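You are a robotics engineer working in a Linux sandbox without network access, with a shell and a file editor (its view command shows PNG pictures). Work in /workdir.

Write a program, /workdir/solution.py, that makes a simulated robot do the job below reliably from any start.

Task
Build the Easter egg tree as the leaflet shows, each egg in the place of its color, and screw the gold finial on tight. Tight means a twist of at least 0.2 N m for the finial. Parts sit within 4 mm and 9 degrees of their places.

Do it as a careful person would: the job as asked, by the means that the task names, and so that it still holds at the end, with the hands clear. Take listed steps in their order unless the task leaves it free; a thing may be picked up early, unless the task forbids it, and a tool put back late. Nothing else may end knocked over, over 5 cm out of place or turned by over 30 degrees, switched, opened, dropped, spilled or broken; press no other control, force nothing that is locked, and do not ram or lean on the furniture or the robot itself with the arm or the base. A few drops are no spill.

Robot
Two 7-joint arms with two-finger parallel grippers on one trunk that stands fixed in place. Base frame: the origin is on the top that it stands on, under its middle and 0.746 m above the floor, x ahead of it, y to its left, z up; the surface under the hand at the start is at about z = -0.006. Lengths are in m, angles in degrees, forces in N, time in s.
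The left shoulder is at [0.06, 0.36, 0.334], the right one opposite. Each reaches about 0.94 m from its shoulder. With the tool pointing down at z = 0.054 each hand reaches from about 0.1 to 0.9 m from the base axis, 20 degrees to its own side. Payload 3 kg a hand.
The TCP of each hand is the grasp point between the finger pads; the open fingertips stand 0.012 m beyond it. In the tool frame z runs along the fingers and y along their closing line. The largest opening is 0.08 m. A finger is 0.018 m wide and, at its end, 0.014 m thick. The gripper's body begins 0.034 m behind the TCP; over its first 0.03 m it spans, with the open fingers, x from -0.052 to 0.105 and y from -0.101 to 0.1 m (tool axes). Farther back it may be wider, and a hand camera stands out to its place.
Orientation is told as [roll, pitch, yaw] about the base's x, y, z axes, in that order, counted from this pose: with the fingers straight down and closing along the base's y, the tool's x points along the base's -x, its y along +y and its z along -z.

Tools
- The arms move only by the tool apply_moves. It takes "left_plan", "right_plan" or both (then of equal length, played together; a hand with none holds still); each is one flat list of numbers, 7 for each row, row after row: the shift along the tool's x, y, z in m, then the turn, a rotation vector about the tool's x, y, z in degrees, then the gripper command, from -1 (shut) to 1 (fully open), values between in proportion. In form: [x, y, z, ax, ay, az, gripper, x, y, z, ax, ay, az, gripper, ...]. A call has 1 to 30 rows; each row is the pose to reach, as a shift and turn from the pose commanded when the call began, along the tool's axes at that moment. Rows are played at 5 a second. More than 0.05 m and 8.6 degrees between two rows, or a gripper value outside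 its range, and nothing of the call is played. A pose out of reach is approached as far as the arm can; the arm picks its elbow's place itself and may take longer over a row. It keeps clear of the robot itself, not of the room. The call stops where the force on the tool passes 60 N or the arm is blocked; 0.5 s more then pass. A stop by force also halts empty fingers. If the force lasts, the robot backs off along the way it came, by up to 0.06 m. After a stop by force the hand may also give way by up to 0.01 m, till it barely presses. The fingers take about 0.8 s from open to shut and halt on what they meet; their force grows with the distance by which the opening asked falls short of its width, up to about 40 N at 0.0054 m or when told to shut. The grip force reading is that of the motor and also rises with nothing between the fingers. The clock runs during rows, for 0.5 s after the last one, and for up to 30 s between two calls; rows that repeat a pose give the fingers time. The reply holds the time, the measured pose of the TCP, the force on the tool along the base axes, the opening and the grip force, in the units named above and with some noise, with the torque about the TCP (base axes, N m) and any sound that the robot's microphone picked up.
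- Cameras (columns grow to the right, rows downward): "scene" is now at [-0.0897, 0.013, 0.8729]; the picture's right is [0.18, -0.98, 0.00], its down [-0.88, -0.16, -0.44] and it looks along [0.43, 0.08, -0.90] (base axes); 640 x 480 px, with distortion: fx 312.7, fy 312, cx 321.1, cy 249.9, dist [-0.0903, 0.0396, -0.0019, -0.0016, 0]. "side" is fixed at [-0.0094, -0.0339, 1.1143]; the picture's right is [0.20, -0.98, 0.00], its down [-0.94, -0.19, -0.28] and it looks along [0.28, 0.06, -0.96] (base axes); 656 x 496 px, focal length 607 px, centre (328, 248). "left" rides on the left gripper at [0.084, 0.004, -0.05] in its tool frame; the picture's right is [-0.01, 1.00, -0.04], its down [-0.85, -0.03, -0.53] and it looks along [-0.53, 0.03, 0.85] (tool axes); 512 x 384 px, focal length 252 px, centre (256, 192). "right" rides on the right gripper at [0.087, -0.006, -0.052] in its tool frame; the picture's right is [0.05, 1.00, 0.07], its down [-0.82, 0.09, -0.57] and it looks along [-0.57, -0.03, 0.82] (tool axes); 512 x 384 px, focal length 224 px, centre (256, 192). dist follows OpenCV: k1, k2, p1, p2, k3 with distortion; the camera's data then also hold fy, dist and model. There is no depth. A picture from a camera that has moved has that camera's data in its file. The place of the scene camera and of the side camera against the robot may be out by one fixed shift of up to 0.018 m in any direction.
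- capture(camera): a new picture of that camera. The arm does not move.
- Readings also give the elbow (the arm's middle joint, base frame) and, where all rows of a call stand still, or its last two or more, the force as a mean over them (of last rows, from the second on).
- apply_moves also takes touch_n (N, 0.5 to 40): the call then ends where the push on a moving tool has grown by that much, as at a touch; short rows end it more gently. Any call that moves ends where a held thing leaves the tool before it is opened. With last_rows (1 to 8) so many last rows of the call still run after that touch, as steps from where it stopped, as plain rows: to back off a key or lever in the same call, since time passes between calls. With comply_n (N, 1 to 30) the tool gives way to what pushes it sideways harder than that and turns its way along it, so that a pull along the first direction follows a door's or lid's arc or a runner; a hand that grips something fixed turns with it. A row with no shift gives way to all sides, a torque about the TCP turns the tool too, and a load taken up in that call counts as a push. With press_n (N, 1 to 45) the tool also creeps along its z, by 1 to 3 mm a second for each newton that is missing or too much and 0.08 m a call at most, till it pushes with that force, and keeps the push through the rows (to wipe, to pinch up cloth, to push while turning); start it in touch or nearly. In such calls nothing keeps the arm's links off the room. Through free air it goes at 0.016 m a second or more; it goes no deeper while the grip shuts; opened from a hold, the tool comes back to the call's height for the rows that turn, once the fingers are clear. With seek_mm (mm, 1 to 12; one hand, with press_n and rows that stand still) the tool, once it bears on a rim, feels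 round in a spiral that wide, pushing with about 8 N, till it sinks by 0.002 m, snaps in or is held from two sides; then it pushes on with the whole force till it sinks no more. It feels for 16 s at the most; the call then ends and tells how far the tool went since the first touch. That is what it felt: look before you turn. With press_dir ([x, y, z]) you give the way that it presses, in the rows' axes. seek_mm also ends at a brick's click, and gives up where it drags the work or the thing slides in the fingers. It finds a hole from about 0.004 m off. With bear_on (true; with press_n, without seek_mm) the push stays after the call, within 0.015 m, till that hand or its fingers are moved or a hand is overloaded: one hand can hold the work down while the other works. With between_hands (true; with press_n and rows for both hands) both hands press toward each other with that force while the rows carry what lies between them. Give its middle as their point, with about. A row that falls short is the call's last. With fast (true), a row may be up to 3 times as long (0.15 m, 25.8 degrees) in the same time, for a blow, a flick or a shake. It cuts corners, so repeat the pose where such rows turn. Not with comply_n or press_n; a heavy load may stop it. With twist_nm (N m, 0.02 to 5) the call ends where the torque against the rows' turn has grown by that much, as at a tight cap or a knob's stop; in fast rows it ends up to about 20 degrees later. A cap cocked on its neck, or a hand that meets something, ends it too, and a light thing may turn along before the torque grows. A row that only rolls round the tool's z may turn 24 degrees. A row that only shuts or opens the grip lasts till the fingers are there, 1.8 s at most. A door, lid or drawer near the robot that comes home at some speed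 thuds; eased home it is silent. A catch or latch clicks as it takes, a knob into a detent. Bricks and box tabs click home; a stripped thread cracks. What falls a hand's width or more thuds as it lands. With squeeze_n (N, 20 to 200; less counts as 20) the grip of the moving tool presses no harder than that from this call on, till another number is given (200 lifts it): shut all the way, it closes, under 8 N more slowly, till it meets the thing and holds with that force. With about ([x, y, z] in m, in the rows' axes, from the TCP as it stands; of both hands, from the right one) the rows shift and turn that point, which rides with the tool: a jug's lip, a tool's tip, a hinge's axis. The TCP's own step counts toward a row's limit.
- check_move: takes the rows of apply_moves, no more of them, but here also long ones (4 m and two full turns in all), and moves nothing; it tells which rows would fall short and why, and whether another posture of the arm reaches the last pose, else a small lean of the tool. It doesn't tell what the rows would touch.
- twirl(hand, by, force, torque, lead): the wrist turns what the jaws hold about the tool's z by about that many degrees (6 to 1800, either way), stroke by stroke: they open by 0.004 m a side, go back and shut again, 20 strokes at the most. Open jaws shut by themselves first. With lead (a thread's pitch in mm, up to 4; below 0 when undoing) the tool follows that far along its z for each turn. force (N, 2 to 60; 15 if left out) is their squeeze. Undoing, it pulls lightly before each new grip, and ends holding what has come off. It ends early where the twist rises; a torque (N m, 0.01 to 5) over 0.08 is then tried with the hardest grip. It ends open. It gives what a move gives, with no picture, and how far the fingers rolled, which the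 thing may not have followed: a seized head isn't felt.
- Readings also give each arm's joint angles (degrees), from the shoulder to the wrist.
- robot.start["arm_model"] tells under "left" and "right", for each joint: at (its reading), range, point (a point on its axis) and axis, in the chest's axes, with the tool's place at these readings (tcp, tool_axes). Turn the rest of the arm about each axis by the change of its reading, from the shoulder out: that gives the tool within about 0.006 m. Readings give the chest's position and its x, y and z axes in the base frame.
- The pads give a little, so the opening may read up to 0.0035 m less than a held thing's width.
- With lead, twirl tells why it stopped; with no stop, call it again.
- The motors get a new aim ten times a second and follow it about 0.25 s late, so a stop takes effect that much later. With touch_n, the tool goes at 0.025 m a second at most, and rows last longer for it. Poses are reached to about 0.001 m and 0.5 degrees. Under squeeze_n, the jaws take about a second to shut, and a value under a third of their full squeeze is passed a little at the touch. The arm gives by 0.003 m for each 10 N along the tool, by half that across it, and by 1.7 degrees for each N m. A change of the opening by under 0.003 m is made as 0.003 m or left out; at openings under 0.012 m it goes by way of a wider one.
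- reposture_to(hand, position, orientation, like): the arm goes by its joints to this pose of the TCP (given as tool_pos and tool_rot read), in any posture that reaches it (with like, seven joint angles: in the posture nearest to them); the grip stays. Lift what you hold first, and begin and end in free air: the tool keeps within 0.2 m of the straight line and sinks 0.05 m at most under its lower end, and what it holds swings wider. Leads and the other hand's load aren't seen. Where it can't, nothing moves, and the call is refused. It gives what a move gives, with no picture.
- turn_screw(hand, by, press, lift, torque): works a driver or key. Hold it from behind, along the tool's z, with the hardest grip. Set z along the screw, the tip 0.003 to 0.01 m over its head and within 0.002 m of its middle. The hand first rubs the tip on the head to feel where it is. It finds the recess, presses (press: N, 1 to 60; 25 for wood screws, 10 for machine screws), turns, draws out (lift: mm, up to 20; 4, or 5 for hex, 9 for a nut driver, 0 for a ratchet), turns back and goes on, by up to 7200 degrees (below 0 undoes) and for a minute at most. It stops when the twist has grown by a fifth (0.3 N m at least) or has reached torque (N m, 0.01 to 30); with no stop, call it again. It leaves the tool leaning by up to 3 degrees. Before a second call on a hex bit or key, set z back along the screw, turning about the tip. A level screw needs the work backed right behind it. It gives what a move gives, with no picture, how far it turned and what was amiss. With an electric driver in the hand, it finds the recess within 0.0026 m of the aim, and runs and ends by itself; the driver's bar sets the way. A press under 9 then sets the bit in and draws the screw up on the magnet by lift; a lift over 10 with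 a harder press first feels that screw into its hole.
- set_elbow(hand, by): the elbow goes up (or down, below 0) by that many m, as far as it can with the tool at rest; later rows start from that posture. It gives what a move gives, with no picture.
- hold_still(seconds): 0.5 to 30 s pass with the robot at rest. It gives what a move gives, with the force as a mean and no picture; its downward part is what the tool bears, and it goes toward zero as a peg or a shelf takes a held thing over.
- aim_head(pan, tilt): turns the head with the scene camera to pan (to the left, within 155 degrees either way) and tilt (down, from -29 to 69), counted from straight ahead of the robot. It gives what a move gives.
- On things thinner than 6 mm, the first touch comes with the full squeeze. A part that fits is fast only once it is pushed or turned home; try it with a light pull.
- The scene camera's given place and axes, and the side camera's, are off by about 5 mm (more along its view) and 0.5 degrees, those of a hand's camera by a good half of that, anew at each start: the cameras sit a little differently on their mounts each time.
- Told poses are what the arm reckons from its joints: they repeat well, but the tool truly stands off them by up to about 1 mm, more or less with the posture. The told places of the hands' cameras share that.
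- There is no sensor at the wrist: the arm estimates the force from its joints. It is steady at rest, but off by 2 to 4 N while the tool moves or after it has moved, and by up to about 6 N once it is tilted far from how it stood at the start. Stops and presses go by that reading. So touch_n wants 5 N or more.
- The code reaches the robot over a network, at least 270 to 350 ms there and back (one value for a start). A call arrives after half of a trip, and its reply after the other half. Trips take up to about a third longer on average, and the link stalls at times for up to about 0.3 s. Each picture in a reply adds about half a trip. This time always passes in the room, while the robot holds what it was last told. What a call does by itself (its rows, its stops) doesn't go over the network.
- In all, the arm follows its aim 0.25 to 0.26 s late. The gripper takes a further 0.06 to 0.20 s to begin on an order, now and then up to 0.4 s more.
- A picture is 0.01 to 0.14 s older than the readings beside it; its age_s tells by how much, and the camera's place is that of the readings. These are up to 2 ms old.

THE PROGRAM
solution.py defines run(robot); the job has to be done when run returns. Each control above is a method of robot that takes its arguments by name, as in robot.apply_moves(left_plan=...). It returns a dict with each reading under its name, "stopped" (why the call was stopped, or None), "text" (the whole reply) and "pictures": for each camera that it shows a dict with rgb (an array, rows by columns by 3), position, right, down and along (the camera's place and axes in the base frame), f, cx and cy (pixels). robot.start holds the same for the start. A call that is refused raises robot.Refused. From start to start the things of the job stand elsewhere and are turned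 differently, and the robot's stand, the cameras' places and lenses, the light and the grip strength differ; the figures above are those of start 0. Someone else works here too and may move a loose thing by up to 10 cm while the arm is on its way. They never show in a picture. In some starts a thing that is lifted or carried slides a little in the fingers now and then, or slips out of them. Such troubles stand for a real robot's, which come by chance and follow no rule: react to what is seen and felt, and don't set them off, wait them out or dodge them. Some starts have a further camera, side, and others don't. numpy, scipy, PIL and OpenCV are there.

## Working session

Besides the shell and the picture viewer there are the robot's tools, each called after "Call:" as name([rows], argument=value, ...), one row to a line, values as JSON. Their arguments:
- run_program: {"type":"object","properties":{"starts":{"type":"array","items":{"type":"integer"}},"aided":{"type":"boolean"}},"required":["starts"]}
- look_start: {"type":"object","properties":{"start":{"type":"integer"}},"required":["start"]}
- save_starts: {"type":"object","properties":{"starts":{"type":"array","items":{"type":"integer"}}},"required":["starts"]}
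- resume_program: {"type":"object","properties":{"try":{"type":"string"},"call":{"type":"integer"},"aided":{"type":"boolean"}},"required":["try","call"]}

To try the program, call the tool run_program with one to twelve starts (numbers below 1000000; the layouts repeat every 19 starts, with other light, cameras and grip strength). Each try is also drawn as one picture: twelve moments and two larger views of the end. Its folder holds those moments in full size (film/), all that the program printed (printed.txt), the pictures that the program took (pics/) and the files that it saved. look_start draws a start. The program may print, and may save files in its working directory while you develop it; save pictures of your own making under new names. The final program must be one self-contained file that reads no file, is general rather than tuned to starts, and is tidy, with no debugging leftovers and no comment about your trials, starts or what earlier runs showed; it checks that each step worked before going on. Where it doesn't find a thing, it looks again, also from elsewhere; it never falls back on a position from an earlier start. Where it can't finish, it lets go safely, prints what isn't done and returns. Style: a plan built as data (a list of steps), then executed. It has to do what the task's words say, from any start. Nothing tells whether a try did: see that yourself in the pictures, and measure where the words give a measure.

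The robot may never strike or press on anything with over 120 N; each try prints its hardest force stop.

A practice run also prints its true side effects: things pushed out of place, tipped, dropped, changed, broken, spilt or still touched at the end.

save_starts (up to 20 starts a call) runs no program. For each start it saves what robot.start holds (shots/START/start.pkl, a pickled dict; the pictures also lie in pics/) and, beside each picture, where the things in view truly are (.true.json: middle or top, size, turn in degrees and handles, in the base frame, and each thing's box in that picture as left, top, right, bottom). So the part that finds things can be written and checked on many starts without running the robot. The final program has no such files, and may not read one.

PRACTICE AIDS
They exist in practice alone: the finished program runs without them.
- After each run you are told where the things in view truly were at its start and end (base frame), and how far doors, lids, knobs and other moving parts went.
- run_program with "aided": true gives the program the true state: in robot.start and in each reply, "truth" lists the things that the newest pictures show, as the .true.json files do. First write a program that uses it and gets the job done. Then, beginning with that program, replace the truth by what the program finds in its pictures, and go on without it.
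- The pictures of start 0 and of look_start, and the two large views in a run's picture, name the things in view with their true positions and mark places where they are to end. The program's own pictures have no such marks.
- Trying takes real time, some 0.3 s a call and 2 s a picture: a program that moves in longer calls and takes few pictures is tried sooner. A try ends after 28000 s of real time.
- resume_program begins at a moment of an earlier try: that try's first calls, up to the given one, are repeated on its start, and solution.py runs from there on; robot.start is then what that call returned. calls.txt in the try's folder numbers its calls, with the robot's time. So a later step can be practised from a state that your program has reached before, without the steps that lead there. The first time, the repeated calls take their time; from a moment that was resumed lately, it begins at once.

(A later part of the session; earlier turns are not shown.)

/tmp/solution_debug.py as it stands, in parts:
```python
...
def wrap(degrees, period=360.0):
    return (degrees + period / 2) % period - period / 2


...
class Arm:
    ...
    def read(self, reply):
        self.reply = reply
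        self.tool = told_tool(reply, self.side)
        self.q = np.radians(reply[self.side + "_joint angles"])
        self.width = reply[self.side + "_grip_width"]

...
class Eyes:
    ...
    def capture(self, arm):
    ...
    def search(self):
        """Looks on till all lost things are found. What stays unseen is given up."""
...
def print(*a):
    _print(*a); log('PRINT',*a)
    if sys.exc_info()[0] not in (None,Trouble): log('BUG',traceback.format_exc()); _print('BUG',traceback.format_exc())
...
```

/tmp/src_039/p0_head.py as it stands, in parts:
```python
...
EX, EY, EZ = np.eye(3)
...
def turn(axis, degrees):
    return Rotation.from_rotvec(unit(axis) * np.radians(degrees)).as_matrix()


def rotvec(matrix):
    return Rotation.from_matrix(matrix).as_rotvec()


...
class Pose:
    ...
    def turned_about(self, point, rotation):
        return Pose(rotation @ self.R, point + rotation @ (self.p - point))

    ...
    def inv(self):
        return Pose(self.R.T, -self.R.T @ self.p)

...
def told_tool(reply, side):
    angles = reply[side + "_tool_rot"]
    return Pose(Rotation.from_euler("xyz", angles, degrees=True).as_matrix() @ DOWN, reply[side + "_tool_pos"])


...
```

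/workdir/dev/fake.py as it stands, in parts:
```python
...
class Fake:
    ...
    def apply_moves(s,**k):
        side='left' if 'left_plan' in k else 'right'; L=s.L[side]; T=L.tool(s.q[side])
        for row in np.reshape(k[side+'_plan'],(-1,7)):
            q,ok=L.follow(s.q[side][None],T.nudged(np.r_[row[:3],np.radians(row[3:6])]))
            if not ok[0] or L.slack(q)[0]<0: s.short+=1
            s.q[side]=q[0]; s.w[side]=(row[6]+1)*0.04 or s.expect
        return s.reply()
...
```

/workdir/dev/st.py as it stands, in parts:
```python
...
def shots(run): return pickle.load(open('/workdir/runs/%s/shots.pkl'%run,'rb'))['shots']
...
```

Call:
resume_program(try="039_start58", call=388, aided=true)

```text
start 58: the program ran to its end; ended at 836 s after 123 calls; force stops 0; side effects: et branch0 is still touched; picture: runs/043_start58/film.png
truly, at the start (base frame, m): longest branch middle [0.417, 0.273, 0.02], turned 79.0 degrees; spacer bead middle [0.23, -0.021, 0.012], turned -44.0 degrees; pink peg egg middle [0.399, -0.274, 0.02], turned 70.0 degrees; blue peg egg middle [0.349, -0.149, 0.02], turned -6.0 degrees; long branch middle [0.536, 0.258, 0.02], turned 84.0 degrees; spacer bead middle [0.277, 0.33, 0.012], turned 0.0 degrees; yellow peg egg middle [0.317, -0.196, 0.02], turned 153.0 degrees; green peg egg middle [0.585, -0.254, 0.006], turned -86.0 degrees; short branch middle [0.344, 0.281, 0.02], turned 87.0 degrees; spacer bead middle [0.221, 0.176, 0.005], turned 105.0 degrees; blue peg egg middle [0.508, -0.384, 0.012], turned -27.0 degrees; pink peg egg middle [0.448, -0.362, 0.012], turned -31.0 degrees; shortest branch middle [0.471, 0.261, 0.02], turned 82.0 degrees; spacer bead middle [0.485, -0.068, 0.012],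 turned -145.0 degrees; green peg egg middle [0.382, -0.21, 0.02], turned 105.0 degrees; yellow peg egg middle [0.272, 0.232, 0.02], turned 168.0 degrees
truly, at the end (base frame, m): longest branch middle [0.422, 0.044, 0.053], turned 83.0 degrees; spacer bead middle [0.422, 0.044, 0.066], turned -148.0 degrees; pink peg egg middle [0.399, -0.273, 0.02], turned 70.0 degrees; blue peg egg middle [0.349, -0.149, 0.02], turned -6.0 degrees; long branch middle [0.423, 0.044, 0.088], turned -8.0 degrees; spacer bead middle [0.422, 0.044, 0.136], turned -68.0 degrees; yellow peg egg middle [0.317, -0.196, 0.02], turned 153.0 degrees; short branch middle [0.423, 0.044, 0.123], turned 81.0 degrees; spacer bead middle [0.422, 0.044, 0.101], turned 131.0 degrees; blue peg egg middle [0.508, -0.384, 0.012], turned -27.0 degrees; pink peg egg middle [0.448, -0.362, 0.012], turned -31.0 degrees; shortest branch middle [0.422, 0.044, 0.158], turned 170.0 degrees; spacer bead middle [0.422, 0.044, 0.171], turned 89.0 degrees; green peg egg middle [0.382, -0.209, 0.02], turned 105.0 degrees; yellow peg egg middle [0.272, 0.232, 0.02], turned 168.0 degrees; finial middle [0.422, 0.044, 0.206], turned -94.0 degrees
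['left hand out of reach, approached as far as the arm can: row 5 (row 5: the arm would meet the robot']
{'shorte': (172.0, 0.158, 0), 'finial': (-46.0, 0.206, 0)}
0 0.51 0.43 0.51 0.38 0.25 0.58 0.45 0.41 0.56 0.48 [0.2, 1.6, 3.6] {'shorte': (171.0, 0.158, 0), 'finial': (-86.0, 0.206, 0)}
1 0.55 0.55 0.56 0.42 0.39 0.37 0.54 0.50 0.49 0.43 [4.0, 0.0, 6.2] {'shorte': (171.0, 0.159, 1), 'finial': (-90.0, 0.206, 1)}
2 0.47 0.22 0.38 0.28 0.54 0.35 0.63 0.38 0.66 0.50 [3.1, -1.5, 1.6] {'shorte': (171.0, 0.158, 0), 'finial': (-90.0, 0.206, 0)}
3 0.60 0.52 0.73 0.54 0.81 0.62 0.86 0.59 0.61 0.73 [5.0, -1.0, 2.3] {'shorte': (170.0, 0.158, 0), 'finial': (-91.0, 0.206, 0)}
4 0.42 0.21 0.46 0.36 0.56 0.44 0.57 0.37 0.49 0.45 [3.8, -0.4, 2.9] {'shorte': (170.0, 0.158, 0), 'finial': (-91.0, 0.206, 0)}
5 0.60 0.48 0.58 0.39 0.61 0.62 0.55 0.58 0.47 0.58 [6.1, 0.9, 4.4] {'shorte': (170.0, 0.159, 0), 'finial': (-92.0, 0.206, 1)}
6 0.43 0.17 0.42 0.15 0.40 0.31 0.34 0.38 0.12 0.31 [2.8, -2.0, 4.0] {'shorte': (170.0, 0.158, 0), 'finial': (-93.0, 0.206, 0)}
7 0.65 0.34 0.57 0.50 0.62 0.52 0.76 0.65 0.33 0.60 [4.0, -0.4, 4.2] {'shorte': (170.0, 0.158, 0), 'finial': (-94.0, 0.206, 0)}
```

```bash
cd /workdir && cat > solution.py <<'E'
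import numpy as np
def run(robot):
    def tr():
        d={}
        for c in 'scene','left','right':
            T=robot.capture(camera=c)['truth']
            d.update({u['name'][:9]:(u['yaw'],u['centre'],u['tilt']) for u in T if 'fin' in u['name'] or 'stand' in u['name'] or 'branch' in u['name']})
            d['n'+c]=len(T)
        return d
    print(tr()); robot.aim_head(pan=150,tilt=-20); print(tr())
E
```

```text
(no output)
```

Call:
resume_program(try="040_start64", call=462, aided=true)

```text
start 64: the program ran to its end; ended at 828 s after 7 calls; force stops 0; side effects: et branch0 is still touched; picture: runs/044_start64/film.png
truly, at the start (base frame, m): longest branch middle [0.361, 0.234, 0.024], turned 88.0 degrees; spacer bead middle [0.169, 0.045, 0.009], turned 69.0 degrees; pink peg egg middle [0.403, -0.26, 0.023], turned 175.0 degrees; blue peg egg middle [0.364, -0.431, 0.016], turned 125.0 degrees; long branch middle [0.471, 0.227, 0.024], turned 103.0 degrees; spacer bead middle [0.209, -0.156, 0.016], turned 91.0 degrees; yellow peg egg middle [0.335, -0.262, 0.023], turned -133.0 degrees; green peg egg middle [0.469, -0.43, 0.016], turned -2.0 degrees; short branch middle [0.277, 0.227, 0.02], turned -67.0 degrees; spacer bead middle [0.267, -0.121, 0.016], turned -73.0 degrees; blue peg egg middle [0.22, 0.139, 0.024], turned -104.0 degrees; pink peg egg middle [0.426, -0.371, 0.024], turned -126.0 degrees; shortest branch middle [0.412, 0.218, 0.024], turned 86.0 degrees; spacer bead middle [0.348, -0.123, 0.016], turned 38.0 degrees; green peg egg middle [0.355, -0.315, 0.023], turned -6.0 degrees; yellow peg egg middle [0.344, -0.204, 0.023], turned 55.0 degrees
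truly, at the end (base frame, m): longest branch middle [0.371, -0.014, 0.058], turned 89.0 degrees; spacer bead middle [0.371, -0.013, 0.18], turned -147.0 degrees; pink peg egg middle [0.403, -0.26, 0.023], turned 175.0 degrees; blue peg egg middle [0.364, -0.431, 0.016], turned 125.0 degrees; long branch middle [0.37, -0.013, 0.094], turned 173.0 degrees; spacer bead middle [0.371, -0.012, 0.144], turned 44.0 degrees; yellow peg egg middle [0.335, -0.262, 0.023], turned -133.0 degrees; short branch middle [0.371, -0.013, 0.13], turned 82.0 degrees; spacer bead middle [0.371, -0.013, 0.071], turned -46.0 degrees; blue peg egg middle [0.22, 0.139, 0.024], turned -104.0 degrees; pink peg egg middle [0.426, -0.371, 0.024], turned -126.0 degrees; shortest branch middle [0.371, -0.013, 0.166], turned 171.0 degrees; spacer bead middle [0.37, -0.013, 0.107], turned -31.0 degrees; green peg egg middle [0.355, -0.315, 0.023], turned -6.0 degrees; yellow peg egg middle [0.344, -0.204, 0.023], turned 55.0 degrees; finial middle [0.371, -0.013, 0.215], turned 42.0 degrees
{'longest b': (88.0, [0.371, -0.014, 0.058], 0), 'long bran': (173.0, [0.37, -0.013, 0.094], 1), 'short bra': (82.0, [0.371, -0.013, 0.13], 1), 'shortest ': (171.0, [0.371, -0.013, 0.166], 1), 'nscene': 16, 'nleft': 16, 'finial': (42.0, [0.371, -0.013, 0.215], 0), 'nright': 16}
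{'longest b': (89.0, [0.371, -0.014, 0.058], 0), 'long bran': (173.0, [0.37, -0.013, 0.094], 1), 'short bra': (82.0, [0.371, -0.013, 0.13], 1), 'shortest ': (171.0, [0.371, -0.013, 0.166], 0), 'finial': (42.0, [0.371, -0.013, 0.215], 0), 'nscene': 16, 'nleft': 16, 'nright': 16}
```

```bash
cd /workdir && cat > solution.py <<'E'
import numpy as np
def run(robot):
    print(list(robot.start['pictures']))
    def tr():
        T=robot.capture(camera='right')['truth']
        return len(T),{u['name'][:9]:u['yaw'] for u in T if 'fin' in u['name'] or 'stand' in u['name'] or 'branch' in u['name']}
    robot.aim_head(pan=150,tilt=-20)
    robot.apply_moves(right_plan=[0,0,-0.02,0,0,0,-0.2,0,0,-0.04,0,0,0,-0.2]); print(tr())
    for k in range(5):
        robot.apply_moves(left_plan=[0,0,0,0,0,20,0.2,0,0,0,0,0,40,0.2]); print(tr())
E
```

```text
(no output)
```

Call:
resume_program(try="040_start64", call=462, aided=true)

```text
start 64: the program ran to its end; ended at 836 s after 13 calls; force stops 0; side effects: the hand isn't clear of et finial; picture: runs/045_start64/film.png
truly, at the start (base frame, m): longest branch middle [0.361, 0.234, 0.024], turned 88.0 degrees; spacer bead middle [0.169, 0.045, 0.009], turned 69.0 degrees; pink peg egg middle [0.403, -0.26, 0.023], turned 175.0 degrees; blue peg egg middle [0.364, -0.431, 0.016], turned 125.0 degrees; long branch middle [0.471, 0.227, 0.024], turned 103.0 degrees; spacer bead middle [0.209, -0.156, 0.016], turned 91.0 degrees; yellow peg egg middle [0.335, -0.262, 0.023], turned -133.0 degrees; green peg egg middle [0.469, -0.43, 0.016], turned -2.0 degrees; short branch middle [0.277, 0.227, 0.02], turned -67.0 degrees; spacer bead middle [0.267, -0.121, 0.016], turned -73.0 degrees; blue peg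 egg middle [0.22, 0.139, 0.024], turned -104.0 degrees; pink peg egg middle [0.426, -0.371, 0.024], turned -126.0 degrees; shortest branch middle [0.412, 0.218, 0.024], turned 86.0 degrees; spacer bead middle [0.348, -0.123, 0.016], turned 38.0 degrees; green peg egg middle [0.355, -0.315, 0.023], turned -6.0 degrees; yellow peg egg middle [0.344, -0.204, 0.023], turned 55.0 degrees
truly, at the end (base frame, m): longest branch middle [0.371, -0.014, 0.058], turned 89.0 degrees; spacer bead middle [0.371, -0.012, 0.18], turned -147.0 degrees; blue peg egg middle [0.364, -0.431, 0.016], turned 125.0 degrees; long branch middle [0.37, -0.013, 0.094], turned 173.0 degrees; spacer bead middle [0.371, -0.012, 0.144], turned 44.0 degrees; yellow peg egg middle [0.335, -0.262, 0.023], turned -133.0 degrees; short branch middle [0.371, -0.013, 0.13], turned 82.0 degrees; spacer bead middle [0.371, -0.013, 0.071], turned -46.0 degrees; blue peg egg middle [0.22, 0.139, 0.024], turned -104.0 degrees; shortest branch middle [0.371, -0.013, 0.167], turned 171.0 degrees; spacer bead middle [0.37, -0.013, 0.107], turned -31.0 degrees; green peg egg middle [0.355, -0.315, 0.023], turned -6.0 degrees; finial middle [0.371, -0.013, 0.215], turned 42.0 degrees; tree stand middle [0.371, -0.013, 0.102], turned -96.0 degrees; project board middle [0.337, -0.011, 0.004], turned -94.0 degrees; leaflet middle [0.612, -0.063, 0.128], turned -94.0 degrees
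[]
(16, {'longest b': 89.0, 'long bran': 173.0, 'short bra': 82.0, 'shortest ': 171.0, 'finial': 42.0, 'tree stan': -96.0})
(16, {'longest b': 89.0, 'long bran': 173.0, 'short bra': 82.0, 'shortest ': 171.0, 'finial': 42.0, 'tree stan': -96.0})
(16, {'longest b': 89.0, 'long bran': 173.0, 'short bra': 82.0, 'shortest ': 171.0, 'finial': 42.0, 'tree stan': -96.0})
(16, {'longest b': 89.0, 'long bran': 173.0, 'short bra': 82.0, 'shortest ': 171.0, 'finial': 42.0, 'tree stan': -96.0})
(16, {'longest b': 89.0, 'long bran': 173.0, 'short bra': 82.0, 'shortest ': 171.0, 'finial': 42.0, 'tree stan': -96.0})
(16, {'longest b': 89.0, 'long bran': 173.0, 'short bra': 82.0, 'shortest ': 171.0, 'finial': 42.0, 'tree stan': -96.0})
```

```bash
cd /workdir && (cat src/p0_head.py; cat <<'E'

def run(robot):
    def tr():
        T=robot.capture(camera='right')['truth']
        return {u['name'][:7]:u['yaw'] for u in T if 'fin' in u['name'] or 'stand' in u['name'] or 'branch' in u['name']}
    robot.aim_head(pan=150,tilt=-20)
    r=robot.apply_moves(left_plan=[0,0,0,0,0,20,0.2,0,0,0,0,0,40,0.2]); print(tr())
    aim=told_tool(r,'right'); c=np.array([0.371,-0.013,0.058])
    for d in [-2]*7+[2]*7:
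        new=aim.turned_about(c,turn(EZ,d)); s=aim.inv@new; aim=new
        r=robot.apply_moves(right_plan=[*s.p,*np.degrees(rotvec(s.R)),-1])
        print(d,r['right_contact_force'],r['right_wrist_torque'][2],list(tr().values()))
E
) > solution.py
```

```text
(no output)
```

Call:
resume_program(try="040_start64", call=461, aided=true)

```text
start 64: the program ran to its end; ended at 847 s after 31 calls; force stops 0; side effects: et branch0 is still touched; picture: runs/046_start64/film.png
truly, at the start (base frame, m): longest branch middle [0.361, 0.234, 0.024], turned 88.0 degrees; spacer bead middle [0.169, 0.045, 0.009], turned 69.0 degrees; pink peg egg middle [0.403, -0.26, 0.023], turned 175.0 degrees; blue peg egg middle [0.364, -0.431, 0.016], turned 125.0 degrees; long branch middle [0.471, 0.227, 0.024], turned 103.0 degrees; spacer bead middle [0.209, -0.156, 0.016], turned 91.0 degrees; yellow peg egg middle [0.335, -0.262, 0.023], turned -133.0 degrees; green peg egg middle [0.469, -0.43, 0.016], turned -2.0 degrees; short branch middle [0.277, 0.227, 0.02], turned -67.0 degrees; spacer bead middle [0.267, -0.121, 0.016], turned -73.0 degrees; blue peg egg middle [0.22, 0.139, 0.024], turned -104.0 degrees; pink peg egg middle [0.426, -0.371, 0.024], turned -126.0 degrees; shortest branch middle [0.412, 0.218, 0.024], turned 86.0 degrees; spacer bead middle [0.348, -0.123, 0.016], turned 38.0 degrees; green peg egg middle [0.355, -0.315, 0.023], turned -6.0 degrees; yellow peg egg middle [0.344, -0.204, 0.023], turned 55.0 degrees
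truly, at the end (base frame, m): longest branch middle [0.367, -0.014, 0.058], turned 89.0 degrees; spacer bead middle [0.368, -0.014, 0.18], turned -146.0 degrees; pink peg egg middle [0.403, -0.26, 0.023], turned 175.0 degrees; blue peg egg middle [0.364, -0.431, 0.016], turned 125.0 degrees; long branch middle [0.367, -0.014, 0.095], turned 174.0 degrees; spacer bead middle [0.367, -0.013, 0.144], turned 45.0 degrees; yellow peg egg middle [0.335, -0.262, 0.023], turned -133.0 degrees; short branch middle [0.367, -0.014, 0.131], turned 82.0 degrees; spacer bead middle [0.367, -0.014, 0.072], turned -45.0 degrees; blue peg egg middle [0.22, 0.139, 0.024], turned -104.0 degrees; pink peg egg middle [0.426, -0.371, 0.024], turned -126.0 degrees; shortest branch middle [0.367, -0.014, 0.167], turned 171.0 degrees; spacer bead middle [0.367, -0.014, 0.108], turned -30.0 degrees; green peg egg middle [0.355, -0.315, 0.023], turned -6.0 degrees; yellow peg egg middle [0.344, -0.204, 0.023], turned 55.0 degrees; finial middle [0.368, -0.015, 0.216], turned 42.0 degrees
{'longest': 89.0, 'long br': 173.0, 'short b': 82.0, 'shortes': 171.0}
-2 [2.3, -0.4, 2.7] 0.03 [87.0, 171.0, 80.0, 169.0]
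-2 [2.8, 0.1, 3.8] -0.06 [84.0, 169.0, 77.0, 166.0]
-2 [6.7, -0.9, 2.6] 0.03 [82.0, 166.0, 75.0, 164.0]
-2 [7.0, -0.2, 3.0] -0.04 [80.0, 165.0, 73.0, 162.0]
-2 [6.7, -1.8, 2.3] 0.0 [78.0, 163.0, 71.0, 160.0]
-2 [6.0, -0.7, 1.7] -0.1 [76.0, 161.0, 69.0, 158.0]
-2 [3.7, -1.0, 3.7] -0.04 [74.0, 159.0, 67.0, 156.0]
2 [-1.7, 2.1, 5.6] -0.09 [76.0, 161.0, 70.0, 158.0]
2 [-6.0, 2.2, 5.1] -0.06 [79.0, 163.0, 72.0, 161.0]
2 [-7.7, 2.2, 6.5] -0.09 [81.0, 165.0, 74.0, 163.0]
2 [-10.2, -0.2, 7.2] -0.03 [83.0, 167.0, 76.0, 165.0]
2 [-11.2, -0.1, 6.6] 0.08 [85.0, 169.0, 78.0, 167.0]
2 [-9.1, 0.4, 6.9] 0.01 [87.0, 172.0, 80.0, 169.0]
2 [-9.8, -1.0, 6.9] 0.24 [89.0, 174.0, 82.0, 171.0]
```

```bash
cd /workdir && cat > dev/o5.py <<'E'
from dev.st import *
import re
for d in sorted(glob.glob('runs/%s*'%sys.argv[1])):
    try: S=shots(d[5:])
    except Exception as e: continue
    L=open(d+'/log.txt').read(); mat=float(re.search(r'^scale \S+ stand \[.*?\] (\S+)',L,re.M).group(1))
    out=[]; last={}
    for s in S:
        if s['truth']: last[s['tag']]=s['truth']
    for tag,T in last.items():
        if tag.startswith(('thread','screw','look')):
            y={u['name'].split()[0]:u for u in T if 'branch' in u['name'] and u['centre'][2]>0.045}
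            out.append(' '.join('%+.0f'%wrap(y[n]['yaw']-mat,90) for n in('longest','long','short','shortest') if n in y))
    print(d[5:],'%5.1f'%mat,' | '.join(out),flush=True)
E
python -m dev.o5 0[34]
```

```text
036_start20  -5.4 -1 | -1 | -1 +0 | -1 +0 | -1 +0 +0 | -1 +0 +0 | -1 +0 -1 -1 | -1 +0 -1 -1 | +0 +0 +0 -1 | +0 +1 +0 -1
036_start21   1.4 +1 | +1 | -0 -0 | -0 -0 | -0 -0 -1 | -0 -0 -1 | -0 -0 -1 -0 | -0 -0 -1 -0 | +1 -0 -0 +1 | -0 -0 -0 -0
036_start22  -6.5 -0 | -0 | -0 -0 | -0 -0 | -0 -0 -0 | -0 -0 -0 | -0 +1 -0 +1 | -0 +1 -0 +1 | -1 -2 -2 -2 | -1 -2 -2 -2
036_start23   6.4 +1 | +1 | -0 -0 | -0 -0 | +1 -0 -0 | -0 +1 -0 | -0 +1 -0 -0 | -0 +1 -0 -0 | -0 +1 -0 -1 | -0 -0 -0 -1
036_start24   6.4 +1 | +1 | -0 -0 | -0 -0 | -0 -0 +1 | -0 -0 +1 | -0 -0 +1 +3 | -0 -0 +1 +2 | -1 -2 -1 -0 | -1 -2 -2 -1
036_start25   5.1 -0 | -0 | -0 -0 | -0 -0 | -1 -1 -1 | -1 -1 -1 | -0 -0 -0 -0 | -0 -0 -0 -0 | -0 -0 -1 -2 | -1 -1 -1 -3
036_start26  -4.3 -1 | -1 | -1 -1 | -1 -1 | -1 -1 +0 | -1 -1 +0 | -1 +0 +0 +0 | -1 +0 +0 +0 | -3 -4 -5 -6 | -1 -3 -4 -5
037_start23   6.3 +1 | +1 | +1 +1 | +1 -0 | +1 +1 +1 | +1 +1 +1 | +1 -0 +1 -0 | +1 -0 +1 -0 | -0 -0 -1 -1 | -0 -1 -1 -1
037_start38   1.7 +0 | +0 | +0 +0 | +0 +0 | +0 +0 -1 | +0 +0 +0 | +0 +0 +0 +0 | +0 +0 +0 +0 | -1 -1 -1 -1 | -1 -1 -1 -1
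037_start39  -5.4 +0 | +0 | +0 +0 | +0 +0 | +0 +0 +0 | +0 +0 +0 | -1 -1 -1 -1 | -1 -1 +0 -1 | -1 -1 -1 -2 | -2 -1 -2 -2
037_start40   1.4 +1 | +1 | +1 -0 | +1 -0 | +1 -0 +1 | +1 -0 +1 | +1 -0 +1 +2 | +1 -0 +1 +2 | +1 -0 -1 -1 | +1 -0 -0 -1
037_start41  -6.5 -0 | -0 | -0 +1 | -0 +1 | -0 +11 +26
037_start42   6.4 +1 | +1 | +1 +1 | +1 +1 | -0 -0 -0 | -0 -0 -0 | -0 -0 -0 -0 | -0 -0 -0 -0 | -2 -4 -5 -6 | -2 -5 -5 -6
038_start41  -6.5 -0 | -0 | -0 +1 | -0 +1 | -0 +1 -0 | -0 +1 -0 | -0 +1 -0 -0 | -0 +1 -0 -0 | +1 -0 -0 -1 | -0 -0 -0 -1
038_start43   6.4 -0 | -0 | -0 +1 | +1 +1 | +1 +1 -0 | +1 +1 -0 | +1 +1 -0 -0 | +1 +1 -0 -0 | -0 -1 -2 -3 | +1 +1 -0 -1
038_start44   5.1 +1 | +1 | -0 -0 | -0 -0 | -0 -0 +1 | -0 -0 -0 | -0 -0 -0 -0 | -0 -0 -0 -0 | -0 -0 -0 -1 | -1 -1 -1 -2
038_start45  -4.2 +0 | +0 | +0 +0 | +0 +0 | +0 +0 +0 | +0 +0 +0 | +0 +0 +0 +0 | +0 +0 +0 +0 | -1 -3 -4 -4 | -1 -3 -4 -4
038_start46  -2.0 +0 | +0 | +0 +0 | +0 +0 | +0 +1 +0 | +0 +1 +0 | +0 +1 +0 +0 | +0 +1 +0 +0 | +1 +1 +0 -1 | +0 +0 -1 -2
038_start61   6.4 +1 | +1 | +1 +1 | +1 +1 | +1 -0 -0 | +1 -0 -0 | -0 -0 -0 -0 | -0 -0 -0 -0 | -1 -1 -3 -3 | -1 -2 -4 -4
039_start57   1.7 +0 | +0 | +0 +1 | +0 +1 | +0 +1 -2 | +0 +0 -2 | +0 +1 -2 +0 | +0 +1 -2 +0 | +0 +0 -3 -2 | -1 -1 -3 -2
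039_start58  -5.4 +0 | +0 | +0 +0 | +0 +0 | +0 +0 +0 | +0 +0 +0 | +0 +0 +0 -1 | +0 +0 +0 -1 | -1 -2 -2 -3 | -1 -2 -3 -3
039_start59   1.4 +1 | +1 | -0 +1 | +1 +1 | -0 +1 +1 | -0 +1 +1 | -0 +1 -0 -0 | -0 +1 -0 -0 | -0 -0 -0 -1 | -0 -0 -1 -1
039_start60  -6.5 -0 | -0 | -0 -0 | -0 -0 | -0 -0 -1 | -0 -0 -1 | -0 -0 -0 -0 | -0 -0 -0 -0 | -0 -1 -2 -2 | -0 -1 -2 -2
039_start62   6.4 -0 | -0 | -0 -0 | -0 +1 | -0 +1
039_start63   5.1 -0 | -0 | -0 -0 | -0 -0 | -0 -0 -0 | -0 -0 -0 | -0 -0 -0 -0 | -0 -0 -0 -0 | -0 -1 -1 -2 | -0 -1 -1 -2
040_start62   6.4 -0 | -0 | -0 -0 | -0 -0 | -0 +1 +1 | -0 +1 +1 | -0 +1 +1 -0 | -0 -0 +1 -1 | -0 -0 -1 -3 | -0 -1 -1 -3
040_start64  -4.3 +3 | +3 | +3 -1 | +3 -1 | +3 -1 -1 | +3 -1 -1 | +3 -1 +0 +0 | +3 -1 +0 +0 | +2 -3 -4 -5 | +2 -3 -5 -6
040_start65  -1.9 -0 | -0 | -0 -0 | -0 -0 | -0 -0 -0 | -0 -0 -0 | -0 -0 -0 -0 | -0 -0 -0 -0 | -0 -1 -1 -2 | -1 -1 -2 -2
040_start80   6.4 +1 | +1 | +1 -0 | +1 -0 | +1 -0 -0 | +1 -0 -0 | +1 -0 -0 +1 | +1 -0 -0 +1 | +1 -0 -1 -1 | +1 -0 -1 -1
040_start81   6.4 -0 | -0 | -0 -0 | -0 -0 | -0 -0 -0 | -0 -0 -0 | -0 -0 -0 -0 | -0 -0 -0 -0 | -1 -2 -2 -3 | -2 -3 -3 -4
040_start83  -4.2 +0 | +0 | +0 +0 | +0 +0 | +0 +0 +0 | +0 +0 +0 | +0 -1 -1 -10 | +0 -1 -1 -10 | -1 -3 -3 -6 | -1 -3 -3 -6
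```

```bash
cd /workdir && awk '/==== STEP thread on the shortest/{on=1} on{print} /==== done thread on the shortest/{on=0}' runs/040_start83/log.txt | sed 's/, /,/g' | cut -c1-170 | tail -n +14 | grep -v "fit longest"; echo; awk '/==== STEP thread on the longest/{on=1} on{print} /==== done thread on the longest/{on=0}' runs/040_start64/log.txt | sed 's/, /,/g' | cut -c1-170 | tail -22; echo; awk '/==== STEP thread on the shortest/{on=1} on{print} /==== done thread on the shortest/{on=0}' runs/036_start24/log.txt | sed 's/, /,/g' | cut -c1-170 | tail -9
```

```text
    fit shortest branch sup 0.62 n 180 d [0.0,-0.2,-0.2] 0.2
252 437.6 apply l [0.4131,0.2442,0.0295] [-0.1,-20.2,-94.4] F [1.1,0.9,0.5] -0.35 w 0.0315  
253 438.6 apply l [0.4132,0.2439,0.0296] [-0.1,-19.7,-94.4] F [0.4,1.5,0.4] -0.31 w 0.0315  
254 439.8 apply l [0.413,0.2429,0.0296] [-0.1,-19.7,-94.4] F [0.8,0.9,0.4] -0.29 w 0.0163  
255 441.8 apply l [0.4151,0.2631,0.0948] [-0.2,-20.2,-94.3] F [2.2,1.0,-0.4] -0.22 w 0.0163  
256 443.5 repos l [0.4448,0.1643,0.1831] [3.2,-24.2,-119.5] F [1.2,1.4,-0.2] -0.19 w 0.0163 [17,-3,4,148,38,43,-128] 
257 445.6 repos l [0.4095,-0.0393,0.2688] [-0.2,-19.6,175.9] F [1.2,2.4,0.8] -0.05 w 0.0163 [36,10,9,114,12,72,-144] 
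258 capture left #72
    in hand True sup 0.74/0.75 d [-0.5,-0.4,0.4] [-0.0,0.0,-0.2] ERR [-0.8,0.0,0.3] tilt 0/0 yaw 176.1/-4.0 0.5s
259 447.7 apply l [0.4129,0.0011,0.2683] [-0.2,-19.5,175.9] F [1.0,0.6,0.7] -0.07 w 0.0163  
260 capture left #73
    in hand True sup 0.77/0.77 d [-0.1,-0.2,0.1] [0.1,0.0,0.1] ERR [-1.0,1.1,-0.3] tilt 0/0 yaw 176.0/-4.0 0.4s
    fit stand sup 0.72 n 326 d [-0.2,0.4,-0.2] 0.0
  seat [395.8,-15.8,172.4] goal [370.1,-13.3,161.9]
261 450.4 apply l [0.3954,-0.016,0.2213] [-0.2,-19.5,175.9] F [-0.1,0.5,1.2] -0.12 w 0.0163  
262 451.4 apply l [0.3954,-0.0159,0.2216] [-0.2,-19.5,175.9] F [-0.1,0.6,1.1] -0.12 w 0.0163  
263 452.4 apply l [0.3969,-0.0156,0.221] [0.3,-20.0,175.3] F [0.5,-0.3,0.8] -0.23 w 0.0163  
264 454.1 apply l [0.396,-0.0156,0.2007] [0.3,-20.1,175.3] F [0.5,1.4,0.9] -0.1 w 0.0163  
265 capture left #74
    in hand True sup 0.80/0.80 d [-0.1,0.1,-0.2] [-0.1,-0.4,0.0] ERR [-0.6,0.6,0.4] tilt 1/1 yaw 175.6/-5.0 0.4s
266 457.4 apply l [0.3957,-0.0157,0.1722] [0.3,-20.0,175.3] F [-0.3,1.0,1.8] -0.17 w 0.0163  ['touch']
267 458.4 apply l [0.3968,-0.0164,0.1726] [-0.3,-19.9,175.4] F [-2.5,0.6,7.3] -0.22 w 0.0163  
268 capture left #75
    in hand True sup 0.68/0.68 d [-0.0,0.5,-0.0] [-0.3,-0.1,-0.5] ERR [-0.9,0.1,0.0] tilt 1/1 yaw 176.1/-5.0 0.4s
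269 461.3 apply l [0.3962,-0.0162,0.1725] [-0.3,-19.9,175.4] F [1.6,0.4,0.9] -0.15 w 0.0312  
270 463.1 apply l [0.4172,-0.0168,0.2271] [-0.3,-19.9,175.4] F [0.3,1.3,1.0] -0.08 w 0.0312  
271 capture left #76
  sits shortest branch False
272 466.6 repos l [0.3698,0.0614,0.2908] [0.1,-14.3,-94.2] F [2.1,1.3,-0.8] -0.03 w 0.0312 [38,-21,3,150,18,44,-66] 
273 capture left #77
274 469.7 repos l [0.3119,0.0351,0.2902] [-0.1,-14.5,-44.4] F [2.5,0.2,-0.5] -0.25 w 0.0312 [43,-28,10,157,5,36,5] 
275 capture left #78
276 474.0 repos l [0.3122,-0.0622,0.2905] [0.1,-14.4,35.8] F [0.8,1.4,-0.6] -0.2 w 0.0312 [38,-6,25,131,-14,57,107] 
277 capture left #79
    fit stand sup 0.66 n 404 d [0.2,-0.3,0.2] 0.0
    fit long branch sup 0.63 n 472 d [0.4,-0.0,-0.2] 0.2
    fit short branch sup 0.64 n 362 d [-0.1,-0.1,0.3] 0.1
    fit shortest branch sup 0.55 n 395 d [-0.2,0.1,-0.1] 9.8
    fit shortest branch sup 0.55 n 398 d [-0.2,0.1,-0.2] 9.8
  sits shortest branch False
PRINT To thread on the shortest branch: the shortest branch is not seen in its place.
278 478.1 repos l [0.3446,-0.0003,0.2894] [0.9,-2.7,-30.0] F [0.9,-0.2,-0.5] -0.21 w 0.0312 [41,-14,11,141,1,50,21] 
279 481.1 repos l [0.3698,0.0619,0.2909] [0.0,-14.5,-94.3] F [0.6,0.7,0.1] 0.06 w 0.0312 [40,-21,1,150,17,44,-65] 
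280 capture left #80
281 484.2 repos l [0.3119,0.0338,0.2909] [0.0,-14.5,-44.3] F [1.4,0.3,-0.9] -0.15 w 0.0312 [43,-28,11,157,5,36,5] 
282 capture left #81
283 487.6 repos l [0.2995,-0.0394,0.2909] [0.2,-14.2,15.6] F [0.6,-0.5,-0.7] -0.15 w 0.0312 [49,-12,14,140,-14,50,87] 
284 capture left #82
    fit stand sup 0.62 n 446 d [0.0,0.1,0.1] 0.0
    fit long branch sup 0.61 n 460 d [0.0,-0.1,-0.2] 0.1
    fit short branch sup 0.60 n 389 d [-0.0,-0.0,-0.4] 0.1
    fit shortest branch sup 0.40 n 398 d [-0.6,0.6,0.3] 7.7
  sits shortest branch True
==== done thread on the shortest branch 69s ERR [0.4,-0.5,0.9] tilt 0/0 yaw -11.8/-14.0

    in hand True sup 0.75/0.79 d [-0.5,0.1,-0.7] [-0.7,-0.2,0.6] ERR [0.1,0.9,-0.5] tilt 1/2 yaw 85.5/86.0 0.5s
104 202.9 apply r [0.3848,-0.1045,0.2596] [4.1,-9.9,84.9] F [-0.3,-1.6,0.8] 0.29 w 0.0165  
105 capture right #34
    in hand True sup 0.81/0.81 d [0.0,-0.1,0.0] [-0.4,0.0,0.1] ERR [0.3,0.8,-0.5] tilt 1/2 yaw 85.0/85.0 0.9s
    fit stand sup 0.78 n 385 d [0.3,0.9,-0.5] 0.0
  seat [364.8,-94.2,53.4] goal [370.2,-12.4,52.4]
106 205.8 apply r [0.3646,-0.0942,0.2103] [2.9,-9.6,85.5] F [1.5,-0.1,0.2] 0.23 w 0.0165  
107 206.9 apply r [0.3645,-0.094,0.2117] [2.9,-9.6,86.0] F [1.0,0.5,0.2] 0.09 w 0.0165  
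108 207.9 apply r [0.3656,-0.0942,0.2103] [2.9,-9.6,86.0] F [0.2,0.6,-0.5] 0.08 w 0.0165  
109 209.6 apply r [0.365,-0.094,0.1901] [2.9,-9.6,86.0] F [0.7,-1.4,-0.2] 0.22 w 0.0165  
110 capture right #35
    in hand True sup 0.82/0.83 d [0.0,0.1,0.0] [-0.2,0.0,-0.0] ERR [0.4,0.7,-0.1] tilt 0/1 yaw 86.0/86.0 0.5s
111 217.3 apply r [0.3648,-0.0944,0.0537] [2.9,-9.6,85.7] F [0.6,-1.0,-0.4] 0.3 w 0.0165  ['touch']
112 218.4 apply r [0.3652,-0.0944,0.0539] [2.9,-9.4,86.0] F [-1.7,-2.6,2.3] 0.48 w 0.0165  
113 capture right #36
    in hand True sup 0.86/0.86 d [0.0,0.1,-0.4] [-0.2,-0.2,-0.1] ERR [-0.5,0.6,-0.5] tilt 0/0 yaw 86.1/86.0 0.6s
114 221.1 apply r [0.3652,-0.0944,0.0538] [2.9,-9.4,86.0] F [1.3,-0.9,-0.6] 0.27 w 0.0315  
115 222.9 apply r [0.3693,-0.1048,0.1106] [2.8,-9.4,86.0] F [0.0,0.4,-1.3] 0.22 w 0.0315  
116 capture right #37
    fit longest branch sup 0.83 n 194 d [-0.3,-0.3,0.3] 3.7
  sits longest branch True
==== done thread on the longest branch 59s ERR [0.2,0.6,-0.9] tilt 0/0 yaw -90.6/89.0

318 545.8 apply l [0.3969,0.0779,0.2152] [-0.7,-29.5,-173.3] F [0.2,0.2,0.9] 0.32 w 0.0161  
319 547.5 apply l [0.397,0.0781,0.1995] [-0.7,-29.5,-173.3] F [1.1,-0.4,3.5] 0.15 w 0.0161  ['touch']
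320 549.7 apply l [0.3973,0.0776,0.1671] [-0.6,-29.6,-173.2] F [0.9,-4.0,4.3] 0.28 w 0.0161  
321 551.8 apply l [0.3973,0.0774,0.167] [-0.7,-29.6,-173.2] F [0.2,-1.2,0.9] 0.22 w 0.031  
322 553.6 apply l [0.427,0.081,0.2182] [-0.7,-29.5,-172.7] F [1.7,-0.4,-0.3] 0.28 w 0.031  
323 capture left #77
    fit shortest branch sup 0.65 n 114 d [-0.5,-0.3,0.1] 2.4
  sits shortest branch True
==== done thread on the shortest branch 50s ERR [-0.4,0.7,-0.5] tilt 0/0 yaw 8.8/9.0
```

```bash
cd /workdir && grep -B9 -A4 "The finial takes" runs/036_start26/log.txt | sed 's/, /,/g' | cut -c1-150
```

```text
416 751.2 apply l [0.3664,-0.0139,0.2141] [0.4,-0.2,34.1] F [0.0,1.6,0.5] -0.08 w 0.04  
417 752.4 apply l [0.3666,-0.014,0.214] [0.4,-0.2,33.8] F [1.0,0.9,0.7] -0.08 w 0.0283  
418 753.7 apply l [0.3667,-0.0139,0.2143] [0.1,-0.4,16.3] F [1.7,0.1,1.0] -0.02 w 0.0282  ['stopped in row 3 (left hand): the torque grew by the amoun
419 755.3 apply l [0.3676,-0.0141,0.2142] [0.0,0.0,2.6] F [3.1,-2.6,1.0] 1.12 w 0.0282  
420 756.5 apply l [0.3666,-0.014,0.2144] [0.5,-0.1,0.4] F [0.2,-0.5,0.2] -0.03 w 0.0402  
421 757.5 apply l [0.3668,-0.0139,0.2144] [0.1,0.5,0.4] F [-0.3,-0.8,-0.1] -0.05 w 0.0402  
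422 758.8 apply l [0.3667,-0.0138,0.2143] [0.1,0.4,0.5] F [-1.0,0.3,0.6] -0.05 w 0.0285  
423 760.4 apply l [0.3681,-0.0138,0.2144] [0.0,0.4,-14.1] F [3.3,-0.8,-0.8] 0.91 w 0.0285  
424 761.6 apply l [0.3673,-0.0141,0.2143] [0.0,0.4,-15.6] F [1.5,-0.4,-1.5] -0.07 w 0.0405  
PRINT The finial takes 0.98 N m after 5.0 turns.
425 763.0 apply r [0.3608,-0.1021,0.0569] [-0.4,59.7,-95.6] F [2.8,-0.7,0.6] 0.11 w 0.0309  
426 764.8 apply r [0.3552,-0.1488,0.0963] [-0.2,60.2,-95.4] F [2.8,-0.5,0.4] 0.14 w 0.0309  
427 766.4 apply l [0.3674,-0.0141,0.2143] [0.0,0.4,-15.6] F [1.5,-0.5,-1.5] -0.07 w 0.0435  
428 768.2 apply l [0.3672,-0.0142,0.2742] [0.0,0.4,-15.6] F [0.4,-1.0,0.3] -0.09 w 0.0435  
```

```bash
cd /workdir && ls && ls runs | tail -30 && wc -l src/*.py && cat dev/build.sh && head -50 solution.py
```

```text
dev
log.txt
pics
runs
shots
solution.py
src
start0
view
037_start23
037_start38
037_start39
037_start40
037_start41
037_start42
038_start41
038_start43
038_start44
038_start45
038_start46
038_start61
039_start57
039_start58
039_start59
039_start60
039_start62
039_start63
040_start62
040_start64
040_start65
040_start80
040_start81
040_start83
041_start58
042_start58
043_start58
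044_start64
045_start64
046_start64
   135 src/p0_head.py
   574 src/p1_arm.py
   168 src/p2_picture.py
   159 src/p3_shapes.py
   132 src/p4_fit.py
   274 src/p5_bench.py
   179 src/p6_eyes.py
   480 src/p7_hands.py
   279 src/p8_job.py
  2380 total
#!/bin/sh
cd /workdir
join() { for f in "$@"; do cat $f; done; }
python - "$@" <<'P'
import glob,sys,re
text='\n\n\n'.join(open(f).read().strip('\n') for f in sorted(glob.glob('src/p*.py')))+'\n'
if len(sys.argv)>1:
    text+=open('dev/spy.py').read()+open('dev/debug.py').read()
    if len(sys.argv)>2: text=text.replace('RESUME=None','RESUME=%r'%('/workdir/'+sys.argv[2]))
open('solution.py','w').write(text); compile(text,'solution.py','exec'); print(len(text.split('\n')),'lines')
P
"""Builds the Easter egg tree that the leaflet shows."""
import functools
import heapq
import itertools
from contextlib import contextmanager
from dataclasses import dataclass, field

import cv2
import numpy as np
from scipy.interpolate import CubicSpline
from scipy.optimize import least_squares, linear_sum_assignment
from scipy.sparse.csgraph import dijkstra
from scipy.spatial.distance import cdist
from scipy.spatial.transform import Rotation

MM = 0.001
EX, EY, EZ = np.eye(3)
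SIDES = ("left", "right")


class Trouble(Exception):
    """A step did not work as it was meant to."""


# ---------------------------------------------------------------- geometry

def unit(v):
    return np.asarray(v, float) / (length(v)[..., None] + 1e-12)


def length(v):
    return np.sqrt(np.einsum("...i,...i->...", v, v))


def turn(axis, degrees):
    return Rotation.from_rotvec(unit(axis) * np.radians(degrees)).as_matrix()


def rotvec(matrix):
    return Rotation.from_matrix(matrix).as_rotvec()


def angle_between(a, b):
    return float(np.degrees(np.arccos(np.clip(unit(a) @ unit(b), -1, 1))))


def swing(a, b):
    """The smallest rotation that takes direction a to direction b."""
    axis = np.cross(a, b)
    if length(axis) < 1e-9:
```

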